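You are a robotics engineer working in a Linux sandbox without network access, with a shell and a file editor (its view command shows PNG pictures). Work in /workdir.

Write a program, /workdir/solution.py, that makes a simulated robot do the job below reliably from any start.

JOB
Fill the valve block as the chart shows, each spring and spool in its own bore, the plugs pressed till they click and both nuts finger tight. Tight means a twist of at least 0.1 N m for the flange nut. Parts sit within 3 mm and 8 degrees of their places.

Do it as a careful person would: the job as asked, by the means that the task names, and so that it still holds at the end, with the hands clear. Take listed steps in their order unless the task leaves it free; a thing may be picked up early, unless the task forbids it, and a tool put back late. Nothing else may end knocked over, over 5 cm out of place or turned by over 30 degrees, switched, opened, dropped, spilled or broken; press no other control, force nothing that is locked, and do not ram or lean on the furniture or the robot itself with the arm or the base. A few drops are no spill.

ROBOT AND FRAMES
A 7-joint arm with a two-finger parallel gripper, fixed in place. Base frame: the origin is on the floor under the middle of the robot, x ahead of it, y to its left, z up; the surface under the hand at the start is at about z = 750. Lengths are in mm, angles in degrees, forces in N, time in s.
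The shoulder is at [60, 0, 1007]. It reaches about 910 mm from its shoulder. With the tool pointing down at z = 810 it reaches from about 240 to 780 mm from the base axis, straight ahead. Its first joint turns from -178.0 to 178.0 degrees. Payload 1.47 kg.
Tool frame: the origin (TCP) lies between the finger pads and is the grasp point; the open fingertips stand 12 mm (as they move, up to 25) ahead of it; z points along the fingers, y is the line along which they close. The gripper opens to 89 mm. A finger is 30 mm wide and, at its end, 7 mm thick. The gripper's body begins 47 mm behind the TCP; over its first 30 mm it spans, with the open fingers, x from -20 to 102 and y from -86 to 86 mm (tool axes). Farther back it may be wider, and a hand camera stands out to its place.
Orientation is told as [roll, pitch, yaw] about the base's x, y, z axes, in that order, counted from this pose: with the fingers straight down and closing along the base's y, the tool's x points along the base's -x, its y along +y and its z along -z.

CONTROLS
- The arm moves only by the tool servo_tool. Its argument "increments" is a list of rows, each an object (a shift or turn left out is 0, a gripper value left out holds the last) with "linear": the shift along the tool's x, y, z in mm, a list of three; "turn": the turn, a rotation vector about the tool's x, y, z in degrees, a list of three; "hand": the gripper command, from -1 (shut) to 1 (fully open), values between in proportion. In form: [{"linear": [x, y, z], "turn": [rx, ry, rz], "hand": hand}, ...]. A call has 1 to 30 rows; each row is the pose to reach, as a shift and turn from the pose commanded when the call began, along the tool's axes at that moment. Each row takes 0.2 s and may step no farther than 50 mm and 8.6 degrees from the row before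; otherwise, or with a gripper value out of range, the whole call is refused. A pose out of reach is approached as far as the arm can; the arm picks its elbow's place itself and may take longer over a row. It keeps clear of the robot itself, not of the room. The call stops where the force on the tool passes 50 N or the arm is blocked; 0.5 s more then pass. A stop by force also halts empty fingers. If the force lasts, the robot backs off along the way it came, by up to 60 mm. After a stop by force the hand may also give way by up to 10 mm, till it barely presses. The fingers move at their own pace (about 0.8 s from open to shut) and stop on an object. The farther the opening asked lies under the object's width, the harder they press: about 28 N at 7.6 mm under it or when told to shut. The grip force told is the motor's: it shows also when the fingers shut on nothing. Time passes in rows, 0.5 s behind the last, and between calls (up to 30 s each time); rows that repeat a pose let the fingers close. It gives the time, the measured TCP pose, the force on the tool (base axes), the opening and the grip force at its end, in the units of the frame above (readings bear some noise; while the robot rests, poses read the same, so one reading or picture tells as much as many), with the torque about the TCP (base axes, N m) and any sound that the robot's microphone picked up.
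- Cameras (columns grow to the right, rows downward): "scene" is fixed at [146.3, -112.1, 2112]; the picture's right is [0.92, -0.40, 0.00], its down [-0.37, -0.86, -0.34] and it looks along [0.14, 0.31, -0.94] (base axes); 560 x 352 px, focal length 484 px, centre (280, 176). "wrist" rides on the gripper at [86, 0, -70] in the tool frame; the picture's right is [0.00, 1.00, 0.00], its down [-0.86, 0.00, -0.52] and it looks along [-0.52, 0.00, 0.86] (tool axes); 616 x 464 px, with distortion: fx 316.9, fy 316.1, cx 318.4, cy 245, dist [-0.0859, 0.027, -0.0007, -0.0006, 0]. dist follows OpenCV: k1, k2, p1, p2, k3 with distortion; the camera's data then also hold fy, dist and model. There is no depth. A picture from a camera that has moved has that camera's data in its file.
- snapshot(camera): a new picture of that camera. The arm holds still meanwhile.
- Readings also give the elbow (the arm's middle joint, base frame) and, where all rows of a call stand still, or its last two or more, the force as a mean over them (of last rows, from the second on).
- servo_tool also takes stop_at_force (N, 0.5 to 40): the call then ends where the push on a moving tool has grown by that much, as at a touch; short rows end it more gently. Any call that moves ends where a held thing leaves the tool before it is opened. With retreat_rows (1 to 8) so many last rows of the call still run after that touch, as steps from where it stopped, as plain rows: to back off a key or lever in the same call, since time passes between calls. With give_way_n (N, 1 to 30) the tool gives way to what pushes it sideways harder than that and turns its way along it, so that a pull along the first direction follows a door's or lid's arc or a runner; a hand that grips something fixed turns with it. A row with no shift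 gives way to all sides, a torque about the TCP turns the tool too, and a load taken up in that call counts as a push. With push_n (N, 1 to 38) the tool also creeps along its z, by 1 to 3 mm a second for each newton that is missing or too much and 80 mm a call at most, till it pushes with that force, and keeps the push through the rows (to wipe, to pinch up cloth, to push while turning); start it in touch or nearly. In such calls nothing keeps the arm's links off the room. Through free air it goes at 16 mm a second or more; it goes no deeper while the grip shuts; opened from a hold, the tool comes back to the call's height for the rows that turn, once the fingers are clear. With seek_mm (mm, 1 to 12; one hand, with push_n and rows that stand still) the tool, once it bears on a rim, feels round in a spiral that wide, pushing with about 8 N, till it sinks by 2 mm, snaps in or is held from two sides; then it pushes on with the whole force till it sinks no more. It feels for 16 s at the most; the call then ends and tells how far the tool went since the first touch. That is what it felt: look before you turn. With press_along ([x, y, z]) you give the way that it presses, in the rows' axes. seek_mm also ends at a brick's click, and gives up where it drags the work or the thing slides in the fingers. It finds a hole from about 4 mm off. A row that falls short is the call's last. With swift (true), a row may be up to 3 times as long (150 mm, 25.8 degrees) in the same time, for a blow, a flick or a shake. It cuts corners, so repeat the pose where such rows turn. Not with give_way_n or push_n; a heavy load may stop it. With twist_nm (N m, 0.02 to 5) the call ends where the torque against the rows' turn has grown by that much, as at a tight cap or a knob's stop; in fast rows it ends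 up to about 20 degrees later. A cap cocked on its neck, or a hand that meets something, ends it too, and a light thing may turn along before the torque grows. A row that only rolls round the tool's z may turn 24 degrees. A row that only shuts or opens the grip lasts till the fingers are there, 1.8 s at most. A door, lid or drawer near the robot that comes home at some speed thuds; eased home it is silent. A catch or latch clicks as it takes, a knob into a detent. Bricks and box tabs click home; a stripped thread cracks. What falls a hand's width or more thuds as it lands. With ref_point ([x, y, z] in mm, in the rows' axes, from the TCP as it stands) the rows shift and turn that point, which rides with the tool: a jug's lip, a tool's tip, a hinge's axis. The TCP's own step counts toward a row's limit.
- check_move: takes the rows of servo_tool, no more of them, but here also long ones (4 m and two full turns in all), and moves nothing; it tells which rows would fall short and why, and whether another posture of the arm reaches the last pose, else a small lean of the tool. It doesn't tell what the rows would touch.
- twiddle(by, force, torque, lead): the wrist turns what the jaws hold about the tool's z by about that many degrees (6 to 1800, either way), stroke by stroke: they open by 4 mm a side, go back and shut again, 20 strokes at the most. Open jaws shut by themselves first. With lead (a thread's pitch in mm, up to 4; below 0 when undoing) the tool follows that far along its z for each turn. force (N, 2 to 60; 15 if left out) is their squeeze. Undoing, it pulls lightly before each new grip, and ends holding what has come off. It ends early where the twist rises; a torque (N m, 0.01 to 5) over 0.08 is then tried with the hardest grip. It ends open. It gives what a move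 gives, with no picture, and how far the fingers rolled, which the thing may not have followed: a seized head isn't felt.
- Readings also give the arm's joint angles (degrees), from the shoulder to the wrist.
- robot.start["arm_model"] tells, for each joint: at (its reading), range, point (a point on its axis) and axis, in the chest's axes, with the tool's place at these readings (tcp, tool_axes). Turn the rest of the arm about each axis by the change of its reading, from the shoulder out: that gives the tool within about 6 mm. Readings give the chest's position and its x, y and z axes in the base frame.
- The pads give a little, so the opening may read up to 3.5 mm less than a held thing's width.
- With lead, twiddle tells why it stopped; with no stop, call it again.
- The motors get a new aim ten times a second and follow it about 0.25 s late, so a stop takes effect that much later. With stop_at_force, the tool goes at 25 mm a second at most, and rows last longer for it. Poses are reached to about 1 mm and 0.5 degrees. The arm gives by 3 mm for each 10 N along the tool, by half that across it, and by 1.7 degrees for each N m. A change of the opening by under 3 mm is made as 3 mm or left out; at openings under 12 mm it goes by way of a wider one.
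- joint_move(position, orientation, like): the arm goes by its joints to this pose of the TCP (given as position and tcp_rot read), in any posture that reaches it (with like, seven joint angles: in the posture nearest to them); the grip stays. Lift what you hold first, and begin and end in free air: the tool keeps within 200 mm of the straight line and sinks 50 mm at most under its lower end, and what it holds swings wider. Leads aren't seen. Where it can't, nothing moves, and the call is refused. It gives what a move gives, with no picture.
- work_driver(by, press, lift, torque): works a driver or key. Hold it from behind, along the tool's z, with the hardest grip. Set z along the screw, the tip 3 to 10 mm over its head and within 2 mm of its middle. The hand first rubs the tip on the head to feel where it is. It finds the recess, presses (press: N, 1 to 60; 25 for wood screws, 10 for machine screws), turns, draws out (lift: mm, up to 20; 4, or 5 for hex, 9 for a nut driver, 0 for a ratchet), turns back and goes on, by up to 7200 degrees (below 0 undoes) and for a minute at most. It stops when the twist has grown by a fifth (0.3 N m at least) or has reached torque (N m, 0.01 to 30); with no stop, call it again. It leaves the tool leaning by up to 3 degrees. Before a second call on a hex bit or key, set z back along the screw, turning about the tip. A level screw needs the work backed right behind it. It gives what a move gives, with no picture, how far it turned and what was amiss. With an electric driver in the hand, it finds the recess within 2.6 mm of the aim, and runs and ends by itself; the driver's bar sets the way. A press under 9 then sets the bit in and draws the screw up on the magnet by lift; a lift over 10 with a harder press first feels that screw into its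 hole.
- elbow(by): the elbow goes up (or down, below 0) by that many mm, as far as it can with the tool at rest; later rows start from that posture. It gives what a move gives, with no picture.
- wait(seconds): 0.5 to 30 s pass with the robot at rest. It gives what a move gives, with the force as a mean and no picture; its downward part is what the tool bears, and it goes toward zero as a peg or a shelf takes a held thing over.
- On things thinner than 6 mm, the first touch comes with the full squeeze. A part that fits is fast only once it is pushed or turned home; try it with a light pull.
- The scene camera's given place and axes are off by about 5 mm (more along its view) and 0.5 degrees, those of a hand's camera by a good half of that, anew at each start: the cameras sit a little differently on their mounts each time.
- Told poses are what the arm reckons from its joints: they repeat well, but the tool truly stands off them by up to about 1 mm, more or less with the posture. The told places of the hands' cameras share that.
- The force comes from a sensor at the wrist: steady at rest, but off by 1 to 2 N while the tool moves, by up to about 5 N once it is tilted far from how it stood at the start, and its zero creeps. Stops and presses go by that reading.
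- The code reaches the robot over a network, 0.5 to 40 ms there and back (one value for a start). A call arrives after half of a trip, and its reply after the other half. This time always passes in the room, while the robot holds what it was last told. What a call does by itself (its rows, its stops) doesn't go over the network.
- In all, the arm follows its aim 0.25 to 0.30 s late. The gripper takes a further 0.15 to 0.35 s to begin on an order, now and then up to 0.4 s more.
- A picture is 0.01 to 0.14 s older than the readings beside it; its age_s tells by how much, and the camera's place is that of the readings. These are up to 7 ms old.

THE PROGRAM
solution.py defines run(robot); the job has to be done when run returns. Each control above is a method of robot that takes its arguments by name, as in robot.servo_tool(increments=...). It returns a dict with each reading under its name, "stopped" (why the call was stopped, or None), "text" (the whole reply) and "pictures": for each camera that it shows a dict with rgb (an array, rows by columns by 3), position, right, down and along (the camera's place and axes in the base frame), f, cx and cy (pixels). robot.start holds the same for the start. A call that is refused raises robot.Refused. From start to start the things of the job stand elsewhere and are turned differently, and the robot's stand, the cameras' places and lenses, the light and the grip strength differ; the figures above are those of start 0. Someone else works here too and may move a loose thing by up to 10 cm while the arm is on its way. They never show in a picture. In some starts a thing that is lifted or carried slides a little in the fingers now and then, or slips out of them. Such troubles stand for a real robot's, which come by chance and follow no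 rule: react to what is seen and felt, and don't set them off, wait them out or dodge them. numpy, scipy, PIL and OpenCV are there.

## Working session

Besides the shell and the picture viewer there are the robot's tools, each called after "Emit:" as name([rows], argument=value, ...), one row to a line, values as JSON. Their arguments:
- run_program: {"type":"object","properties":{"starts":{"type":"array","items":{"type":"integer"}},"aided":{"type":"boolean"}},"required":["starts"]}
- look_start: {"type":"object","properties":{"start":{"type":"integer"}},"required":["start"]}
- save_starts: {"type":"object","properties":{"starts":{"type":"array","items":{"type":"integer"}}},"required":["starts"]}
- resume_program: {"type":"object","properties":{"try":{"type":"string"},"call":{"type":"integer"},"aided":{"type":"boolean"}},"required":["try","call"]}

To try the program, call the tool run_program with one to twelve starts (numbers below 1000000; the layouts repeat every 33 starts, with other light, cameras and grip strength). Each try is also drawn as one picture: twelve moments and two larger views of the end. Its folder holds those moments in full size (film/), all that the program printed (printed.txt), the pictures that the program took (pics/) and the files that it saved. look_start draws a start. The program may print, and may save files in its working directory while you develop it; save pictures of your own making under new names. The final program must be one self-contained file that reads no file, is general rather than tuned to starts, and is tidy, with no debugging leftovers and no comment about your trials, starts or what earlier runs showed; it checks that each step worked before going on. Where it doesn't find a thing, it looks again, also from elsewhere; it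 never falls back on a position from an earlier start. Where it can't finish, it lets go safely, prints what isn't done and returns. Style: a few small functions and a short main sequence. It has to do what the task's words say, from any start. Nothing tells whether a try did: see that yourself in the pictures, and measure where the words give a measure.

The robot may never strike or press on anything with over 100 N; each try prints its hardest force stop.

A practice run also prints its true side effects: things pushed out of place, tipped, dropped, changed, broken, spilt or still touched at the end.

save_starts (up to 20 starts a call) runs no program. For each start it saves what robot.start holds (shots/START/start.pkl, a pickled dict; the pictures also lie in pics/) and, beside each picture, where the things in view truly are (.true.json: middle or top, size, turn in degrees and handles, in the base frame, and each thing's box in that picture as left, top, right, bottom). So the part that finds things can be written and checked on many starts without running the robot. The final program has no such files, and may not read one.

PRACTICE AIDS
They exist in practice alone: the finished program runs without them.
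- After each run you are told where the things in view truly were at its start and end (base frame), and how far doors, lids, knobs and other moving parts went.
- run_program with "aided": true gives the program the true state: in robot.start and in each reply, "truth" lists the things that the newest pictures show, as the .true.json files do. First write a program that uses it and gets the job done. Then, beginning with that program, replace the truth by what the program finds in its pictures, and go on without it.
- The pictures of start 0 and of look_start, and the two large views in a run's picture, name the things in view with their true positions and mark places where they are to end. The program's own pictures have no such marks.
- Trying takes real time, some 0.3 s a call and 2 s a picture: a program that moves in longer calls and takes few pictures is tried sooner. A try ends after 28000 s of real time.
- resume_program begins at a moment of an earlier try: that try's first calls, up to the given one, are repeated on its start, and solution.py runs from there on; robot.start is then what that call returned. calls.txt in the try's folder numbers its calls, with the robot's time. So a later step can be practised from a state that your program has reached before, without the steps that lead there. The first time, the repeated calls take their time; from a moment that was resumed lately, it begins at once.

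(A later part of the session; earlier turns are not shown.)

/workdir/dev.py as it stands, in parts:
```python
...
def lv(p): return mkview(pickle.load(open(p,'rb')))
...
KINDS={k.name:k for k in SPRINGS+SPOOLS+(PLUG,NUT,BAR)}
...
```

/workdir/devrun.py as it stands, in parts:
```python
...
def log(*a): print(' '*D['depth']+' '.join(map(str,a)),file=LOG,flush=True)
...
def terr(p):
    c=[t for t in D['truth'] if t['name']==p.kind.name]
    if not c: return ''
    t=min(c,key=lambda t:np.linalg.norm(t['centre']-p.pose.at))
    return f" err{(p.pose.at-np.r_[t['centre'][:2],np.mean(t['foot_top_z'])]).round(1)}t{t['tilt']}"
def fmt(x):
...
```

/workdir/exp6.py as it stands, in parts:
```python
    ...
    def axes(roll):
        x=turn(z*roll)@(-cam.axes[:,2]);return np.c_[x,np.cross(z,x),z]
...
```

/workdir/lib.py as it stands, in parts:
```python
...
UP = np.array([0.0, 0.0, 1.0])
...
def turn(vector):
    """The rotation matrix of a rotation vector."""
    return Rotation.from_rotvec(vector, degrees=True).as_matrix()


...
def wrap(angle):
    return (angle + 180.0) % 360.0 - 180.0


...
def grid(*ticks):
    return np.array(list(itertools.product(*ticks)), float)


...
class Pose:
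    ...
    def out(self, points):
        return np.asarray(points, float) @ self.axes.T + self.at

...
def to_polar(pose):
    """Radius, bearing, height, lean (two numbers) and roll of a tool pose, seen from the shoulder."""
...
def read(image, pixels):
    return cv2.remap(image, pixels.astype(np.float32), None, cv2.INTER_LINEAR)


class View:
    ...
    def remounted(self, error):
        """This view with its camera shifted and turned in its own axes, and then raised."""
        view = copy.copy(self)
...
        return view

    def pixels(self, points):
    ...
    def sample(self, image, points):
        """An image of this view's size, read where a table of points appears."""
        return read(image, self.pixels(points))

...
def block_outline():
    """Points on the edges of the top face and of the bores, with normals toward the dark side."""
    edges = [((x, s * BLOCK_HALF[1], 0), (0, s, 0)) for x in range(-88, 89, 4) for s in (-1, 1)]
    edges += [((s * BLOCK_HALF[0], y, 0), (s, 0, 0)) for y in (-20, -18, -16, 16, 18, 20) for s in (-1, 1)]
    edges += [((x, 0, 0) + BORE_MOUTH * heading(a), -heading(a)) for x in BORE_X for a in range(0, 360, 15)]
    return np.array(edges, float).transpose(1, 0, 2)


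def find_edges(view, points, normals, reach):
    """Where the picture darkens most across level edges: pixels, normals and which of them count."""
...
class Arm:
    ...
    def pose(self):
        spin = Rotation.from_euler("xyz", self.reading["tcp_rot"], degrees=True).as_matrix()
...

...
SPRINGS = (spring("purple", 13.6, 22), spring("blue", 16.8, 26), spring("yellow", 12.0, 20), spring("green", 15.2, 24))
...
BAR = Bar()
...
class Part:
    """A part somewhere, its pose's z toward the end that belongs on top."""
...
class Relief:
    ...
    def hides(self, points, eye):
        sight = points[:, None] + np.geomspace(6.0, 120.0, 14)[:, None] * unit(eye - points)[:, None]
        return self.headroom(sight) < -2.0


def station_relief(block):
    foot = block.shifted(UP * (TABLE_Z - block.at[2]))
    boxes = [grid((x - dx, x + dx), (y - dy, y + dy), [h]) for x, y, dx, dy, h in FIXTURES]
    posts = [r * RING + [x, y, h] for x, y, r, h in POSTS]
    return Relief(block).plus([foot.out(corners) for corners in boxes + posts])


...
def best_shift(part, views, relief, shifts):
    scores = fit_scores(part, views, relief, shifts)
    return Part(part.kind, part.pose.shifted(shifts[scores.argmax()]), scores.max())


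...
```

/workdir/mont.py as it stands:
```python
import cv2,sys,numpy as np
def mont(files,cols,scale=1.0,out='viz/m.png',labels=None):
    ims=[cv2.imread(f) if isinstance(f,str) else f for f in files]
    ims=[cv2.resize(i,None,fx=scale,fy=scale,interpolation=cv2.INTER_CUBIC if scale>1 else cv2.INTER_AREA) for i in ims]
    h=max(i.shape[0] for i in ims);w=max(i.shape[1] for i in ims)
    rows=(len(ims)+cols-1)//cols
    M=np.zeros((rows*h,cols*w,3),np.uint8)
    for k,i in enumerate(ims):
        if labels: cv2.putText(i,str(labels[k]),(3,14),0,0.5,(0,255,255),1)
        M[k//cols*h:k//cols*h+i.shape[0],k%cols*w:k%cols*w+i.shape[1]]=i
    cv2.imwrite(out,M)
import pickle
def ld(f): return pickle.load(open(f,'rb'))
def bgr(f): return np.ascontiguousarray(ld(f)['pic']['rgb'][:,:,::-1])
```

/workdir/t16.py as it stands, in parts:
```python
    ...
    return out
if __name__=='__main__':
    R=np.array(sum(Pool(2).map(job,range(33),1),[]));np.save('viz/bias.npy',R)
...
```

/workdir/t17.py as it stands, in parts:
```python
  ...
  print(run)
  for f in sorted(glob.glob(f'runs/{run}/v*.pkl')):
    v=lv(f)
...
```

```bash
cd /workdir && cat > t18.py <<'EOF'
from dev import *
import sys,re
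from multiprocessing import Pool
cv2.setNumThreads(1)
def job(run):
    L=open(f'runs/{run}/log.txt').read()
    m=np.array(re.search(r'survey \[(.*?)\]',L).group(1).split(),float)
    fs=sorted(glob.glob(f'runs/{run}/v*.pkl'));b=Pose(**lv(fs[-1]).block);R=station_relief(b)
    PM=[];BM=[];views=[]
    points,normals=block_outline()
    for n,f in enumerate(fs[:52]):
        v=lv(f)
        if n>=4:
            raw=copy.copy(v);ax=v.camera.axes@turn(m[3:6]).T;raw.camera=Pose(v.camera.at-m[6]*UP-ax@m[:3],ax)
        else: raw=v;v=v.remounted(m)
        views.append(raw)
        for t in v.truth:
            k=KINDS.get(t['name'])
            if k is None or k is BAR or k in SPRINGS or t['tilt'] or t['foot_top_z'][0]!=750 or 'black' in k.name: continue
            p=Part(k,Pose(np.r_[t['centre'][:2],750+k.length/2],np.eye(3)))
            u=v.pixels(p.pose.at)
            if not (30<u[0]<586 and 30<u[1]<434) or v.sample(v.clear,p.points[None]).min()<1 or R.hides(p.points,v.camera.at).any(): continue
            q=p
            for st in (0.8,0.15): q=best_shift(q,[v],R,grid(*[st*np.arange(-5,6)]*2,[0]))
            if q.score>.6: PM.append((n,tuple(p.pose.at),v.pixels(q.pose.at)))
        if not v.held:
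            at,ac,g=find_edges(v,b.out(points),normals@b.axes.T,3)
            if g.mean()>.5: BM.append((n,at,ac,g))
    ids=sorted({p for _,p,_ in PM});out=[f'{run} {len(PM)} {len(BM)} {len(ids)}']
    names='mx my mz rx ry rz dz fx fy cx cy k1 bx by bz byaw edge tx ty'.split()
    def cam(v,x):
        w=v.remounted(x[:7]);w.lens=w.lens*[[1+x[7]/100,1,1],[1,1+(x[7]+x[8])/100,1],[1,1,1]]+[[0,0,x[9]],[0,0,x[10]],[0,0,0]];w.dist=w.dist+[x[11]/100,0,0,0,0];return w
    for free in ('','dz','bz','dz bz','fx bz','dz fx bz','dz fx fy cx cy k1 bz'):
        w=np.array([1000. if n in 'dz fx fy cx cy k1 bz'.split() and n not in free.split() else 0.01 for n in names]+[3.]*(2*len(ids)))
        def mis(x):
            cams={n:cam(views[n],x) for n in {a[0] for a in PM+BM}}
            P=np.array(ids);P[:,:2]+=x[19:].reshape(-1,2)+x[17:19]
            fr=Pose(b.at+x[12:15],turn(UP*x[15])@b.axes);M=fr.out(points+x[16]*normals)
            return np.concatenate([2*(cams[n].pixels(P[ids.index(p)])-u) for n,p,u in PM]+[.3*np.sum((cams[n].pixels(M)-at)*ac,1)[g] for n,at,ac,g in BM]+[w*x])
        r=least_squares(mis,np.r_[m[:6],np.zeros(len(w)-6)],loss='soft_l1',f_scale=.5)
        out.append(f'{free:22} cost {r.cost:.0f} '+' '.join(f'{n}={x:.2f}' for n,x in zip(names,r.x) if abs(x)>.005))
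    return '\n'.join(out)
if __name__=='__main__':
    for r in Pool(2).map(job,sys.argv[1:],1): print(r)
EOF
export OMP_NUM_THREADS=1 OPENBLAS_NUM_THREADS=1; time python t18.py 015_start7 015_start0
```

```text
015_start7 132 16 9
                       cost 122 mx=-0.99 my=5.15 mz=-2.40 rx=0.05 ry=0.07 rz=0.10 bx=-0.18 by=0.04 byaw=0.11 edge=0.08 tx=-0.50 ty=0.16
dz                     cost 90 mx=-0.80 my=3.53 mz=-0.42 rx=-0.12 ry=0.05 rz=0.07 dz=2.06 bx=0.05 byaw=0.12 edge=0.07 tx=-0.41
bz                     cost 119 mx=-0.97 my=4.84 mz=-2.20 ry=0.07 rz=0.10 bx=-0.18 by=0.02 bz=-0.46 byaw=0.11 edge=0.09 tx=-0.45 ty=0.19
dz bz                  cost 88 mx=-0.80 my=3.39 mz=-0.36 rx=-0.15 ry=0.05 rz=0.08 dz=2.00 bx=0.04 by=-0.01 bz=-0.28 byaw=0.11 edge=0.07 tx=-0.40 ty=0.03
fx bz                  cost 115 mx=-0.94 my=4.82 mz=-1.19 ry=0.06 rz=0.11 fx=-0.39 bx=-0.16 by=-0.04 bz=-0.57 byaw=0.10 edge=0.08 tx=-0.46 ty=0.16
dz fx bz               cost 88 mx=-0.80 my=3.39 mz=-0.39 rx=-0.15 ry=0.05 rz=0.07 dz=2.01 fx=0.02 bx=0.04 by=-0.01 bz=-0.28 byaw=0.11 edge=0.08 tx=-0.40 ty=0.04
dz fx fy cx cy k1 bz   cost 87 mx=-0.87 my=3.06 mz=-0.17 rx=-0.06 ry=0.02 rz=0.08 dz=2.18 fx=0.01 fy=0.08 cx=-0.28 cy=-0.90 k1=-0.06 bx=0.05 by=0.02 bz=-0.33 byaw=0.11 edge=0.08 tx=-0.43 ty=0.03
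015_start0 127 16 9
                       cost 119 mx=1.27 my=3.14 mz=-1.88 rx=0.13 ry=-0.08 rz=0.20 bx=-0.23 by=-0.24 byaw=0.31 edge=-0.05 tx=-0.42 ty=-0.85
dz                     cost 105 mx=1.22 my=1.89 mz=-0.60 rx=-0.03 ry=-0.08 rz=0.18 dz=1.44 bx=-0.14 by=-0.13 byaw=0.32 edge=-0.05 tx=-0.40 ty=-0.75
bz                     cost 107 mx=1.27 my=2.72 mz=-1.61 rx=0.05 ry=-0.09 rz=0.20 bx=-0.28 by=-0.23 bz=-0.76 byaw=0.32 edge=-0.04 tx=-0.41 ty=-0.78
dz bz                  cost 97 mx=1.22 my=1.73 mz=-0.56 rx=-0.07 ry=-0.08 rz=0.19 dz=1.22 bx=-0.19 by=-0.14 bz=-0.64 byaw=0.32 edge=-0.04 tx=-0.37 ty=-0.70
fx bz                  cost 107 mx=1.27 my=2.72 mz=-1.59 rx=0.05 ry=-0.09 rz=0.20 fx=-0.01 bx=-0.28 by=-0.23 bz=-0.76 byaw=0.32 edge=-0.04 tx=-0.41 ty=-0.78
dz fx bz               cost 96 mx=1.23 my=1.61 mz=-0.94 rx=-0.09 ry=-0.08 rz=0.19 dz=1.37 fx=0.23 bx=-0.19 by=-0.14 bz=-0.62 byaw=0.32 edge=-0.03 tx=-0.35 ty=-0.69
dz fx fy cx cy k1 bz   cost 90 mx=0.94 my=1.68 mz=-1.05 rx=-0.07 ry=-0.25 rz=0.19 dz=1.39 fx=0.31 fy=-0.08 cx=-1.49 cy=-0.02 k1=-0.05 bx=-0.18 by=-0.13 bz=-0.52 byaw=0.34 edge=-0.03 tx=-0.35 ty=-0.69/workdir/lib.py:33: RuntimeWarning: invalid value encountered in divide
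  return v / np.linalg.norm(v, axis=-1, keepdims=True)
/workdir/lib.py:33: RuntimeWarning: invalid value encountered in divide
  return v / np.linalg.norm(v, axis=-1, keepdims=True)

real	0m15.127s
user	0m28.320s
sys	0m0.479s
```

```bash
cd /workdir && cat > t19.py <<'EOF'
from dev import *
import re,sys
for run in sys.argv[1:]:
    o=[]
    for n,j in re.findall(r'look (\d+) .*j \[(.*?)\]',open(f'runs/{run}/log.txt').read()):
        j=np.array(j.split(),int);v=lv(f'runs/{run}/v{int(n):03d}.pkl');q=to_polar(v.tool)
        if abs(q[3])<3: o.append(f"{j[0]}:{wrap(j[3]+q[5]):.0f}")
    print(run,'j3:dev',' '.join(o))
EOF
python t19.py 015_start0 015_start7; grep -B1 -A1 elbow runs/015_start0/log.txt | grep -E "elbow" | sed -E 's/.*\} \[([^]]*)\]$/\1/' | head -20;  grep -n "joints allow" runs/007_start0/*.txt | head -3; python - <<'EOF'
import pickle
s=pickle.load(open('/workdir/shots/0/start.pkl','rb'))
print([(j['at'],j['range']) for j in s['arm_model']['joints']] if 'joints' in s['arm_model'] else s['arm_model'])
EOF
```

```text
015_start0 j3:dev 26:4 21:4 41:6 34:2 -40:-10 -25:-5 -28:-7 -30:-7 -32:-8 -39:11 -60:19 -53:15 -60:-16 -59:-17 -1:1 -24:11 -15:7 -23:-5 -22:-5 -30:-12 -11:-5 -45:-20 16:4 16:3 14:-6 -6:3 10:-5 11:3 11:3 34:10 54:18 9:2 -15:-3 -14:-3 3:1 26:12 16:7 -11:-3 -11:-3 18:7 39:17 -4:-2 -35:-8 -34:-8 -36:-14 7:2 0:-0 13:3 12:2 -1:0 -4:0 2:-0 8:2 8:1 10:-2 5:-1 10:-1 4:1 4:1 6:-1 7:0 8:0 8:0 8:0 10:0 10:0 10:1 9:0 11:-1 11:-1 11:1 11:0 12:0 13:-1 13:1
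015_start7 j3:dev 5:1 1:1 20:4 -4:-2 17:6 6:3 18:5 18:6 30:3 36:5 36:5 29:8 29:9 31:7 57:17 34:10 31:9 33:10 6:-0 2:-1 3:-0 5:1 3:1 5:0 18:3 8:1 -2:-0 -2:-0 6:2 28:10 7:3 0:0 0:0 16:3 23:5 12:3 -1:-0 -1:-0 3:1 23:9 8:3 -13:-3 -12:-3 3:-1 -25:12 -5:2 -2:-1 0:0 -14:3 -30:7 -27:5 -1:0 0:-0 -8:-4 14:5 18:8 8:2 8:3 0:0 13:4 0:0 5:1 5:2 -11:2 -10:-0 -12:-1 4:1 4:1 2:-1 -11:3 3:-0 14:5 12:3 -9:-4 9:4 -20:-9 1:0 7:1
2.2, 12.9, 40.9, 106.2, -9.1, 64.1, -88.9
15.6, -4.5, 34.1, 132.9, -1.5, 19.6, 6.9
31.9, 10.8, 43.0, 115.4, -39.8, 34.4, 57.0
75.6, -22.0, 13.5, 145.6, -27.9, 36.2, 64.3
71.5, 18.5, -34.2, 113.7, 13.1, 51.3, -14.1
67.3, 14.5, -40.2, 124.8, 13.2, 45.0, -9.7
74.5, 16.8, -31.9, 112.9, 10.9, 53.6, 82.4
67.2, -15.1, -39.2, 150.4, -14.4, 42.1, 130.6
81.3, -16.8, -52.9, 148.4, -19.2, 43.7, 14.4
84.1, -8.4, -56.2, 152.7, -13.5, 32.5, 9.6
69.5, 14.7, -25.5, 112.4, 8.0, 54.6, -94.7
42.8, 32.9, -5.6, 99.9, 4.1, 47.3, 155.3
53.5, 20.3, 33.6, 115.0, -14.8, 48.9, 10.3
61.1, 17.8, 25.5, 116.5, -10.0, 47.9, -112.4
61.9, 42.3, 17.8, 77.9, -13.5, 62.1, -112.3
64.8, 17.8, -33.9, 109.9, 11.7, 55.8, 70.9
46.7, 23.2, -24.7, 111.2, 13.1, 48.0, 50.7
{'at': [56.19, -28.68, 0.27, 124.44, 0.0, 84.36, -123.57], 'range': [[-175.0, 175.0], [-116.0, 118.0], [-175.0, 175.0], [-3.0, 181.0], [-175.0, 175.0], [-95.0, 178.0], [-175.0, 175.0]], 'point': [[60.0, 0.0, 0.0], [60.0, 0.0, 0.0], [-18.3, -116.9, 257.0], [7.2, -78.5, 282.2], [199.8, 212.0, 325.0], [199.8, 212.0, 325.0], [241.9, 275.0, 227.9]], 'axis': [[0.0, 0.0, 1.0], [-0.8309, 0.5564, 0.0], [-0.2671, -0.3988, 0.8773], [-0.8332, 0.553, -0.0022], [0.5504, 0.8289, -0.1002], [-0.8332, 0.553, -0.0023], [0.0008, -0.0029, -1.0]], 'slides': [False, False, False, False, False, False, False], 'tcp': [242.1, 274.6, 78.1], 'tool_axes': [[-1.0, 0.0001, -0.0008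], [0.0001, 1.0, -0.0029], [0.0008, -0.0029, -1.0]]}
```

```bash
cd /workdir && cat build.sh mk.sh lg.sh && wc -l src/* && cat devrun.py
```

```text
#!/bin/bash
cd /workdir; cat src/a_geom.py src/a_hand.py src/a_view.py src/b_*.py src/c_*.py src/d_*.py src/e_*.py src/f_*.py src/g_*.py src/h_*.py 2>/dev/null > lib.py
#!/bin/bash
cd /workdir; ./build.sh
(cat lib.py; echo 'TRACE_ARGS="drop_in press_plug lay_bar screw_on set_down take stage"; TRACE_RES="look_closely first_move settled bore_shows held_part"'; cat devrun.py $1) > solution.py
python -m pyflakes lib.py 2>/dev/null; python -c "import ast;ast.parse(open('/workdir/solution.py').read())"
#!/bin/bash
# compact log
grep -vE "^ *look [0-9]+  j|^ *\[\]$|elbow|settled|^take|^ take" $1/log.txt | sed -E 's/stopped in row [0-9]+: the force on the tool changed by as much.*/TOUCH/; s/stop_at_force/f/; s/servo_tool //; s/ +/ /g; s/look_closely/lc/; s/first_move -> //' | cut -c1-${2:-200}
  107 src/a_geom.py
   37 src/a_hand.py
  101 src/a_view.py
   72 src/b_block.py
  128 src/c_arm.py
  120 src/d_parts.py
   92 src/e_bench.py
  156 src/f_find.py
  155 src/g_plan.py
  120 src/h_cell.py
   79 src/h_handle.py
   80 src/h_job.py
 1247 total


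# ================= dev tracing
import pickle,time,functools,traceback
LOG=open('log.txt','w')
np.set_printoptions(precision=2,suppress=True,linewidth=200)
D={'n':0,'depth':0,'truth':[],'cell':None,'calls':0,'t':0}
def log(*a): print(' '*D['depth']+' '.join(map(str,a)),file=LOG,flush=True)
def save(v,name,**kw):
    d={k:x for k,x in v.__dict__.items() if k not in('edges','colours','clear')}
    pickle.dump(d|{'camera':v.camera.__dict__,'tool':v.tool.__dict__}|kw,open(name+'.pkl','wb'))
SKIP=('time','position','tcp_rot','wrist_force','wrist_torque','finger_gap','grasp_force','joint angles','stopped','text','truth','pictures','elbow','chest position','chest axes',"joints allow a turn about the tool's z of",'stops so far','mean force')
def bf(p): return D['cell'].block.into(p).round(1) if D['cell'] else np.round(p,1)
def terr(p):
    c=[t for t in D['truth'] if t['name']==p.kind.name]
    if not c: return ''
    t=min(c,key=lambda t:np.linalg.norm(t['centre']-p.pose.at))
    return f" err{(p.pose.at-np.r_[t['centre'][:2],np.mean(t['foot_top_z'])]).round(1)}t{t['tilt']}"
def fmt(x):
    if isinstance(x,Part): return f"<{x.kind.name} {bf(x.pose.at)} ax{x.axis[2]:.2f} s{x.score:.2f}{terr(x)}>"
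    if isinstance(x,Move):
        t=tilt_of(x.grip);b=bearing(D['cell'].block.axes[:,0])
        return f"<move c{x.cost:.1f} lean {lean_for(x.part,t,x.pick_side):.0f}/{lean_for(x.goal,t,x.place_side):.0f} side {wrap(x.pick_side-b):.0f}/{wrap(x.place_side-b):.0f} grip {x.grip.at[0]:.0f},{x.grip.at[2]-24.7:.0f} goal {bf(x.goal.pose.at)}>"
    if isinstance(x,Pose): return f"P{bf(x.at)}"
    if isinstance(x,(Round,Bar)): return x.name
    if isinstance(x,(list,tuple)): return '['+' '.join(fmt(y) for y in x)+']'
    if isinstance(x,(Cell,View,Relief,Arm)): return ''
    if isinstance(x,float): return f'{x:.2f}'
    return str(x)
def trace(f,args=True):
    @functools.wraps(f)
    def g(*a,**k):
        if a and isinstance(a[0],Cell) and hasattr(a[0],'block'): D['cell']=a[0]
        if args: log(f"{f.__name__}({' '.join(fmt(x) for x in a)[:150]}) call {D['calls']} t{D['t']:.0f}")
        D['depth']+=1
        try: r=f(*a,**k)
        except Trouble as e: log('TROUBLE',e);raise
        finally: D['depth']-=1
        if r is not None or not args: log(f"{f.__name__} ->",fmt(r))
        return r
    return g
class Spy:
    def __init__(s,r): s.r=r;s.start=r.start;s.Refused=r.Refused
    def __getattr__(s,name):
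        def call(**k):
            r=getattr(s.r,name)(**k);D['calls']+=1;D['t']=r.get('time',D['t'])
            if r.get('truth') and name=='snapshot': D['truth']=r['truth']
            extra={a:b for a,b in r.items() if a not in SKIP and not a.startswith('stopped')}
            if name not in('snapshot','wait') and (r['stopped'] or extra or 'out of reach' in r['text'] or name!='servo_tool' or 'push_n' in k):
                log('.',name,{a:b for a,b in k.items() if a not in('increments','press_along')},bf(np.array(r['position'])),r['wrist_force'],r['wrist_torque'],'gap',r['finger_gap'],(r['stopped'] or '')[:110],extra or '',r['joint angles'] if 'reach' in r['text'] or name=='elbow' else '')
                if 'out of reach' in r['text'] or 'push_n' in k: log('   ',[l for l in r['text'].split('\n') if l.split(':')[0] not in SKIP and l.split(':')[0] not in extra])
            return r
        return call
_look=Arm.look
def look(arm):
    v=_look(arm);c=D['cell'];D['n']+=1
    h=c.held if c else None
    save(v,'v%03d'%D['n'],truth=D['truth'],held=h and (h.kind.name,h.pose.__dict__),block=c and c.block.__dict__)
    s=''
    if h:
        ts=[t for t in D['truth'] if t['name']==h.kind.name]
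        if ts:
            q=min((arm.pose.into(np.r_[t['centre'][:2],np.mean(t['foot_top_z'])]) for t in ts),key=np.linalg.norm)
            s=f"held off {(q-h.pose.at).round(1)} tilt {[t['tilt'] for t in ts]} gap {arm.gap}"
    log('look',D['n'],s,'j',np.round(arm.reading['joint angles']).astype(int)[[2,4,5,6]])
    return v
Arm.look=look
_let_go=let_go
def let_go(cell):
    _let_go(cell)
    if D['truth']:
        cell.arm.look()
        log('in block:',[(t['name'][:9],bf(np.array(t['centre']))[:2].tolist(),t['foot_top_z'][0],t['tilt']) for t in D['truth'] if t['name'] in NAMES and t['centre'][2]>765 and abs(bf(np.array(t['centre']))[1])<22 and np.linalg.norm((t['centre']-cell.arm.pose.at)[:2])<40])
NAMES={k.name for k in SPRINGS+SPOOLS+(PLUG,NUT,BAR)}
for n in TRACE_ARGS.split():
    if n in globals(): globals()[n]=trace(globals()[n])
for n in TRACE_RES.split():
    if n in globals(): globals()[n]=trace(globals()[n],False)
Cell.lower=trace(Cell.lower,False)
_survey=Cell.survey
def survey(c):
    D['cell']=c;log('survey',c.arm.mount_error,c.block.at);D['depth']+=1
    try: _survey(c)
    finally: D['depth']-=1
    for p in c.loose: log('  ',fmt(p))
    pickle.dump((c.block.__dict__,c.fixed.heights.astype(np.float16)),open('map.pkl','wb'))
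Cell.survey=survey
_run=run
def run(robot):
    t0=time.time()
    try: _run(Spy(robot))
    except Exception: log(traceback.format_exc());print('CRASH')
    finally: log('end',D['t'],time.time()-t0)
```

```bash
cd /workdir && cat src/a_geom.py src/a_hand.py src/a_view.py src/b_block.py src/c_arm.py
```

```text
"""Fills the valve block: springs, spools, plugs, retaining bar and nuts.

Lengths are in mm, angles in degrees, forces in N. Everything is located in the wrist camera's
pictures, by fitting the known shapes of the parts and fixtures to them.
"""
import copy
import itertools
from collections import Counter
from dataclasses import dataclass, replace
from functools import cached_property, lru_cache

import cv2
import numpy as np
from scipy.ndimage import map_coordinates
from scipy.optimize import least_squares, linear_sum_assignment
from scipy.spatial.transform import Rotation

UP = np.array([0.0, 0.0, 1.0])
TABLE_Z = 750.0
TOOL_DOWN = np.diag([-1.0, 1.0, -1.0])
SHOULDER = np.array([60.0, 0.0, 1007.0])
CAMERA_AT = np.array([86.0, 0.0, -70.0])
CAMERA_SLANT = 31.2


class Trouble(Exception):
    """A step that could not be done."""


# ---------------------------------------------------------------- geometry

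def unit(v):
    return v / np.linalg.norm(v, axis=-1, keepdims=True)


def turn(vector):
    """The rotation matrix of a rotation vector."""
    return Rotation.from_rotvec(vector, degrees=True).as_matrix()


def rotvec(matrix):
    return Rotation.from_matrix(matrix).as_rotvec(degrees=True)


def swing(a, b):
    """The shortest rotation vector that turns direction a into direction b."""
    axis = np.cross(a, b)
    size = np.linalg.norm(axis)
    return axis / max(size, 1e-9) * np.degrees(np.arctan2(size, np.dot(a, b)))


def wrap(angle):
    return (angle + 180.0) % 360.0 - 180.0


def heading(angle):
    angle = np.radians(angle)
    return np.stack([np.cos(angle), np.sin(angle), 0.0 * angle], -1)


def bearing(v):
    return np.degrees(np.arctan2(v[1], v[0]))


def grid(*ticks):
    return np.array(list(itertools.product(*ticks)), float)


def ramp(value, low, high):
    return np.clip((value - low) / (high - low), 0.0, 1.0)


def tool_axes(camera_side, lean=0.0):
    """The tool with its camera toward a bearing, the fingers leaning out toward that side."""
    return turn(UP * (camera_side + 180.0)) @ turn([0.0, lean, 0.0]) @ TOOL_DOWN


@dataclass
class Pose:
    at: np.ndarray
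    axes: np.ndarray

    def out(self, points):
        return np.asarray(points, float) @ self.axes.T + self.at

    def into(self, points):
        return (np.asarray(points, float) - self.at) @ self.axes

    def shifted(self, by):
        return Pose(self.at + by, self.axes)

    def turned(self, by):
        return Pose(self.at, turn(by) @ self.axes)


def to_polar(pose):
    """Radius, bearing, height, lean (two numbers) and roll of a tool pose, seen from the shoulder."""
    arm = pose.at - SHOULDER
    axes = turn(-UP * bearing(arm)) @ pose.axes
    lean = swing(-UP, axes[:, 2])
    roll = bearing(turn(-lean) @ axes[:, 0])
    return np.array([np.hypot(*arm[:2]), bearing(arm), pose.at[2], lean[0], lean[1], roll])


def from_polar(q):
    at = SHOULDER * [1, 1, 0] + q[0] * heading(q[1]) + q[2] * UP
    return Pose(at, turn(UP * q[1]) @ turn([q[3], q[4], 0.0]) @ tool_axes(q[5]))


# ---------------------------------------------------------------- the hand's shape

OPEN = 88.8
PLAY = 9.0
PAD_HALF = 15.0
# A finger's stretches, counted back from its tip: from, to, thickness and half width.
FINGER_STEPS = ((0, 8, 7, PAD_HALF), (8, 16, 10, PAD_HALF), (16, 30, 13, PAD_HALF), (30, 46, 19, PAD_HALF),
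                (46, 54, 26, PAD_HALF), (54, 62, 38, PAD_HALF), (62, 105, 52, 9.0))
# The gripper's body, the box on its back, the camera and its strut, as ranges along the tool's axes.
HAND_BOXES = (((-25, 25), (-51, 51), (-77, -46)), ((-31, 31), (-52, 52), (-110, -77)), ((-39, 39), (-54, 54), (-205, -110)),
              ((-59, -30), (-21, 21), (-125, -85)), ((75, 112), (-14, 14), (-103, -66)), ((30, 90), (-7, 7), (-128, -92)))
WRIST_RING = np.vstack([118.0 * heading(np.arange(0.0, 360.0, 10.0)) + UP * z for z in (-205, -250, -290)])


def tip_ahead(gap):
    """How far the fingertips stand ahead of the TCP at this opening."""
    return np.interp(gap, [0, 14, 22, 31, 44, 67, 89], [24.3, 24.8, 24.7, 24.4, 23.2, 19.3, 11.9])


def finger_boxes(gap, closing=0.0):
    """The room of the fingers, while they close by so much, as ranges along the tool's axes."""
    tip, inner = tip_ahead(gap), (gap - closing) / 2
    return [((-half, half), (side * inner, side * (gap / 2 + thick)), (tip - far, tip - near))
            for near, far, thick, half in FINGER_STEPS for side in (-1, 1)]


@lru_cache
def hand_points(gap):
    """Points on the skin of the fingers, the hand and the wrist, in the tool frame."""
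    points = [WRIST_RING]
    for box in finger_boxes(gap, PLAY) + list(HAND_BOXES):
        spacing = 4.0 if box[2][1] > -20 else 8.0
        solid = grid(*[np.linspace(a, b, int(abs(b - a) / spacing) + 2) for a, b in box])
        points.append(solid[np.any((solid == solid.min(0)) | (solid == solid.max(0)), 1)])
    return np.vstack(points)


# ---------------------------------------------------------------- pictures

HUES = {"purple": (282, 30, 0.3), "blue": (224, 14, 0.45), "green": (136, 32, 0.3),
        "yellow": (48, 20, 0.2), "red": (1, 13, 0.45)}


def read(image, pixels):
    return cv2.remap(image, pixels.astype(np.float32), None, cv2.INTER_LINEAR)


class View:
    """A picture with its camera and, for the wrist's, the tool's pose and opening."""

    def __init__(self, picture, tool=None, gap=None):
        self.rgb, self.tool, self.gap = np.ascontiguousarray(picture["rgb"]), tool, gap
        self.camera = Pose(np.array(picture["position"], float),
                           np.array([picture["right"], picture["down"], picture["along"]], float).T)
        self.lens = np.array([[picture["f"], 0.0, picture["cx"]],
                              [0.0, picture.get("fy", picture["f"]), picture["cy"]], [0.0, 0.0, 1.0]])
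        self.dist = np.array(picture.get("dist", np.zeros(5)), float)

    def remounted(self, error):
        """This view with its camera shifted and turned in its own axes, and then raised."""
        view = copy.copy(self)
        view.camera = Pose(self.camera.out(error[:3]) + error[6] * UP, self.camera.axes @ turn(error[3:6]))
        return view

    def pixels(self, points):
        q = self.camera.into(points)
        depth = np.maximum(q[..., 2], 1e-3)
        x, y = np.clip(q[..., 0] / depth, -3, 3), np.clip(q[..., 1] / depth, -3, 3)
        k1, k2, p1, p2, k3 = self.dist
        r2 = x * x + y * y
        gain = 1 + r2 * (k1 + r2 * (k2 + r2 * k3))
        u = x * gain + 2 * p1 * x * y + p2 * (r2 + 2 * x * x)
        v = y * gain + 2 * p2 * x * y + p1 * (r2 + 2 * y * y)
        return np.stack([self.lens[0, 0] * u + self.lens[0, 2], self.lens[1, 1] * v + self.lens[1, 2]], -1)

    def sample(self, image, points):
        """An image of this view's size, read where a table of points appears."""
        return read(image, self.pixels(points))

    def mask(self, solids):
        """The pixels that convex solids, each given by its corners, cover."""
        mask = np.zeros(self.rgb.shape[:2], np.uint8)
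        for corners in solids:
            cv2.fillConvexPoly(mask, cv2.convexHull((self.pixels(corners) * 8).astype(np.int32)), 1, shift=3)
        return mask

    @cached_property
    def clear(self):
        """One where the fingers don't hide the room, else zero."""
        fingers = self.mask([self.tool.out(grid(*box)) for box in finger_boxes(self.gap)])
        return 1 - cv2.dilate(fingers, np.ones((3, 3))).astype(np.float32)

    @cached_property
    def edges(self):
        """Each pixel's edge as a vector at twice its angle, about one long whatever its contrast."""
        smooth = cv2.GaussianBlur(self.rgb.astype(np.float32), (0, 0), 0.8)
        dy, dx = np.gradient(smooth, axis=(0, 1))
        xx, yy, xy = (dx * dx).sum(2), (dy * dy).sum(2), (dx * dy).sum(2)
        level = 2.5 * cv2.GaussianBlur(xx + yy, (0, 0), 2.0) + 4.0 * np.median(xx + yy)
        return np.dstack([xx - yy, 2 * xy]) * (self.clear / level)[..., None]

    @cached_property
    def colours(self):
        """How much each pixel looks like each of the parts' colours, from zero to one."""
        smooth = cv2.GaussianBlur(self.rgb, (0, 0), 0.8)
        hue, purity, light = cv2.split(cv2.cvtColor(smooth.astype(np.float32), cv2.COLOR_RGB2HSV))
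        around = cv2.medianBlur(smooth.max(2), 81) + 1.0
        maps = {name: ramp(abs(wrap(hue - middle)), spread, 0.6 * spread) * ramp(purity, least, least + 0.2)
                * ramp(light, 20, 40) for name, (middle, spread, least) in HUES.items()}
        maps["white"] = ramp(purity, 0.25, 0.15) * ramp(light / np.minimum(around, 165.0), 1.15, 1.5)
        maps["vivid"] = ramp(purity, 0.38, 0.48) * ramp(light, 30, 50)
        # Blackened steel is no darker than the bench, but a little more violet.
        violet = np.log(cv2.GaussianBlur(smooth.astype(np.float32), (0, 0), 1.2) + 8.0) @ [0.5, -1.0, 0.5]
        bench = np.median(violet[(self.clear > 0) & (purity < 0.4) & (light <= np.median(light) + 20)])
        maps["black"] = ramp(violet - bench, 0.025, 0.055) * ramp(purity, 0.42, 0.3) * ramp(light, 230, 190)
        return {name: (image * self.clear).astype(np.float32) for name, image in maps.items()}


def plane(frame, xs, ys, z=0.0):
    """A grid of points in a frame, rows along its y."""
    x, y = np.meshgrid(xs, ys)
    return frame.out(np.stack([x, y, np.full_like(x, z, float)], -1))


def match_pattern(image, pattern, angles):
    """The best score of a pattern in an image, with its angle and its middle's column and row."""
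    grain = np.random.default_rng(0).normal(0, 6, image.shape).astype(np.float32)
    best = (-1.0, 0.0, None)
    for angle in angles:
        spin = cv2.getRotationMatrix2D((image.shape[1] / 2, image.shape[0] / 2), angle, 1.0)
        spun = cv2.warpAffine(image.astype(np.float32), spin, image.shape[::-1]) + grain
        _, score, _, corner = cv2.minMaxLoc(cv2.matchTemplate(spun, pattern, cv2.TM_CCOEFF_NORMED))
        if score > best[0]:
            middle = np.add(corner, (np.array(pattern.shape[::-1]) - 1) / 2)
            best = (score, angle, cv2.invertAffineTransform(spin) @ [*middle, 1.0])
    return best


# ---------------------------------------------------------------- the valve block

BLOCK_HALF = np.array([92.3, 22.4])
BLOCK_HEIGHT = 84.0
BORE_X = (-54.0, -18.0, 18.0, 54.0)
BORE_MOUTH = 10.2
STUD_X = (-80.0, 80.0)
PILLAR_HEIGHT, STUD_HEIGHT = 12.0, 25.0


def spot_block(view):
    """The rough frame of the block's top, x along the bores and y away from the robot, or None."""
    ticks = np.arange(-900.0, 900.0, 2.0)
    level = Pose(UP * (TABLE_Z + BLOCK_HEIGHT), np.eye(3))
    grey = view.sample(cv2.blur(view.rgb.min(2), (2, 2)), plane(level, ticks, ticks))
    x, y = np.meshgrid(np.arange(-100, 101, 2.0), np.arange(-28, 29, 2.0))
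    face = (abs(x) < BLOCK_HALF[0]) & (abs(y) < BLOCK_HALF[1])
    holes = np.min([np.hypot(x - b, y) for b in BORE_X], 0) < BORE_MOUTH
    pattern = cv2.blur((face & ~holes).astype(np.float32), (3, 3))
    score, angle, middle = match_pattern(grey, pattern, np.arange(0.0, 180.0, 3.0))
    if score < 0.72:
        return None
    block = Pose(level.out([*(ticks[0] + 2.0 * middle), 0.0]), turn(UP * angle))
    return block if block.axes[:, 1] @ (block.at - SHOULDER) > 0 else block.turned(UP * 180.0)


def block_outline():
    """Points on the edges of the top face and of the bores, with normals toward the dark side."""
    edges = [((x, s * BLOCK_HALF[1], 0), (0, s, 0)) for x in range(-88, 89, 4) for s in (-1, 1)]
    edges += [((s * BLOCK_HALF[0], y, 0), (s, 0, 0)) for y in (-20, -18, -16, 16, 18, 20) for s in (-1, 1)]
    edges += [((x, 0, 0) + BORE_MOUTH * heading(a), -heading(a)) for x in BORE_X for a in range(0, 360, 15)]
    return np.array(edges, float).transpose(1, 0, 2)


def find_edges(view, points, normals, reach):
    """Where the picture darkens most across level edges: pixels, normals and which of them count."""
    grey = cv2.GaussianBlur(view.rgb.astype(np.float32).mean(2), (0, 0), 0.7)
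    at = view.pixels(points)
    along = unit(view.pixels(points + 0.1 * np.cross(normals, UP)) - at)
    across = view.pixels(points + 0.1 * normals) - at
    across = unit(across - along * np.sum(across * along, 1, keepdims=True))
    steps = np.arange(-reach, reach + 0.1, 0.2)
    probe = at[:, None] + steps[:, None] * across[:, None]
    fall = -np.gradient(map_coordinates(grey, [probe[..., 1], probe[..., 0]], mode="nearest"), 0.2, axis=1)
    peak = fall.argmax(1)
    good = (fall.max(1) > 10.0) & (peak > 0) & (peak < len(steps) - 1)
    good &= view.sample(view.clear, points[None])[0] > 0.99
    return at + steps[peak, None] * across, across, good


def fit_block(views, block, free_mount=False, reaches=(8, 4, 2, 2)):
    """Refines the block's frame, and the camera's mounting error; also gives the share of edges that fit."""
    points, normals = block_outline()
    firmness = np.array([0.1, 0.1, 0.1, 1.0, 1.0, 1.0, 0.1]) * (1 if free_mount else 1000)

    def frame(x):
        return Pose(block.at + [x[0], x[1], 0.0], turn(UP * x[2]) @ block.axes)

    def misfit(x):
        model = frame(x).out(points + x[3] * normals)
        errors = [np.sum((view.remounted(x[4:]).pixels(model) - at) * across, 1)[good]
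                  for view, (at, across, good) in zip(views, edges)]
        return np.concatenate(errors + [x[3:4], x[4:] * firmness])

    x = np.zeros(11)
    for reach in reaches:
        edges = [find_edges(view.remounted(x[4:]), frame(x).out(points), normals @ frame(x).axes.T, reach)
                 for view in views]
        x = least_squares(misfit, x, loss="soft_l1", f_scale=0.3).x
    return frame(x), x[4:], np.sum(abs(misfit(x)[:-8]) < 1.0) / (len(points) * len(views))


# ---------------------------------------------------------------- the arm

FULL_STRETCH = 645.0


def stretch(at, axes):
    """How far the wrist centre is from the shoulder at these TCP places; endless where the arm is in its own way."""
    flange = at - 247.0 * axes[:, 2] - SHOULDER
    along = flange @ axes[:, 2]
    aside = np.sqrt(np.maximum(np.sum(flange ** 2, -1) - along ** 2, 0.0))
    cramped = (np.linalg.norm(flange[..., :2], axis=-1) < 150.0) | (np.linalg.norm(flange, axis=-1) < 240.0)
    return np.where(cramped, np.inf, np.hypot(along, aside - 76.0))


def roll_share(pose):
    """How much of the last joint's range a pose may use up."""
    q = to_polar(pose)
    return (abs(q[5]) + 0.7 * abs(q[3])) / 168.0


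def can_reach(pose):
    return stretch(pose.at, pose.axes) < FULL_STRETCH and roll_share(pose) < 1.0


def drawn_in(pose):
    """The pose, moved toward the shoulder if it is out of reach."""
    while FULL_STRETCH < stretch(pose.at, pose.axes) < np.inf:
        pose = pose.shifted(-heading(bearing(pose.at - SHOULDER)))
    return pose


class Arm:
    """The robot, moved by absolute tool poses."""

    def __init__(self, robot):
        self.robot = robot
        self.mount_error, self.height_error = np.zeros(7), 0.0
        self.note(robot.start)

    @property
    def pose(self):
        spin = Rotation.from_euler("xyz", self.reading["tcp_rot"], degrees=True).as_matrix()
        return Pose(self.reading["position"] - self.height_error * UP, spin @ TOOL_DOWN)

    @property
    def gap(self):
        return self.reading["finger_gap"]

    @property
    def force(self):
        return np.array(self.reading.get("mean force", self.reading["wrist_force"]))

    def rows(self, poses):
        return [{"linear": self.aim.into(p.at).tolist(), "turn": rotvec(self.aim.axes.T @ p.axes).tolist()}
                for p in poses]

    def note(self, reading):
        """Takes over the reply of a call after which only the readings tell where the tool is."""
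        self.reading = reading
        self.aim, self.doubt = self.pose, 1.0
        return reading

    def follow(self, poses, gap=None, **options):
        """Runs through the poses, one to a row. Tells whether it got to the last."""
        for first in range(0, len(poses), 30):
            rows = self.rows(poses[first:first + 30])
            if gap is not None:
                rows = [dict(row, hand=float(np.clip(2 * gap / OPEN - 1, -1, 1))) for row in rows]
            reading = self.robot.servo_tool(increments=rows, **options)
            if reading["stopped"] or "out of reach" in reading["text"]:
                self.note(reading)
                return False
            self.reading, goal = reading, poses[first + len(rows) - 1]
            self.doubt += 0.005 + (0.003 * np.linalg.norm(goal.at - self.aim.at)) ** 2
            trust = self.doubt / (self.doubt + 0.1)
            self.doubt *= 1.0 - trust
            twist = rotvec(self.pose.axes @ goal.axes.T)
            twist *= 1.0 if np.linalg.norm(twist) > 0.7 else 0.3
            self.aim = Pose(goal.at + trust * (self.pose.at - goal.at), turn(twist) @ goal.axes)
        return True

    def line(self, goal, step=30.0, **options):
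        shift, spin = goal.at - self.aim.at, rotvec(goal.axes @ self.aim.axes.T)
        count = int(max(np.linalg.norm(shift) / step, np.linalg.norm(spin) / 7.0)) + 1
        return self.follow([Pose(self.aim.at + shift * t, turn(spin * t) @ self.aim.axes)
                            for t in np.arange(1, count + 1) / count], **options)

    def polar(self):
        """The aim's polar numbers, the roll counted the way that the last joint is wound."""
        q = to_polar(self.aim)
        wound = self.reading["joint angles"][6]
        if abs(q[5]) > 110.0 and q[5] * wound > 0:
            q[5] -= 360.0 * np.sign(q[5])
        return q

    def grip(self, gap):
        self.follow([self.aim] * 4, gap=gap)

    def rest(self, seconds=0.5):
        self.reading = self.robot.wait(seconds=seconds)

    def look(self):
        self.rest()
        picture = self.robot.snapshot(camera="wrist")["pictures"]["wrist"]
        return View(picture, self.pose, self.gap).remounted(self.mount_error)

    def look_from(self, pose):
        """A picture from a pose that is reached through free air."""
        self.follow(arc(self.polar(), to_polar(pose)))
        return self.look()


def arc(start, end, per_row=1):
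    """Tool poses, so many to a row, that go round the shoulder between two sets of polar numbers."""
    change = end - start
    length = np.linalg.norm(change[:3] * [1.0, np.radians(max(start[0], end[0])), 1.0])
    spin = abs(change[1] + change[5]) + np.linalg.norm(change[3:5]) + abs(change[1]) * 0.5
    count = (int(max(length / 40.0, spin / 8.0)) + 1) * per_row
    return [drawn_in(from_polar(start + change * t)) for t in np.arange(1, count + 1) / count]


def camera_pose(target, distance, camera_side, slant=0.0):
    """The tool pose whose camera sees the target from this far, slanting in from its side."""
    axes = tool_axes(camera_side, CAMERA_SLANT - slant)
    along = turn([0.0, -CAMERA_SLANT, 0.0]) @ UP
    return Pose(target - axes @ (CAMERA_AT + distance * along), axes)
```

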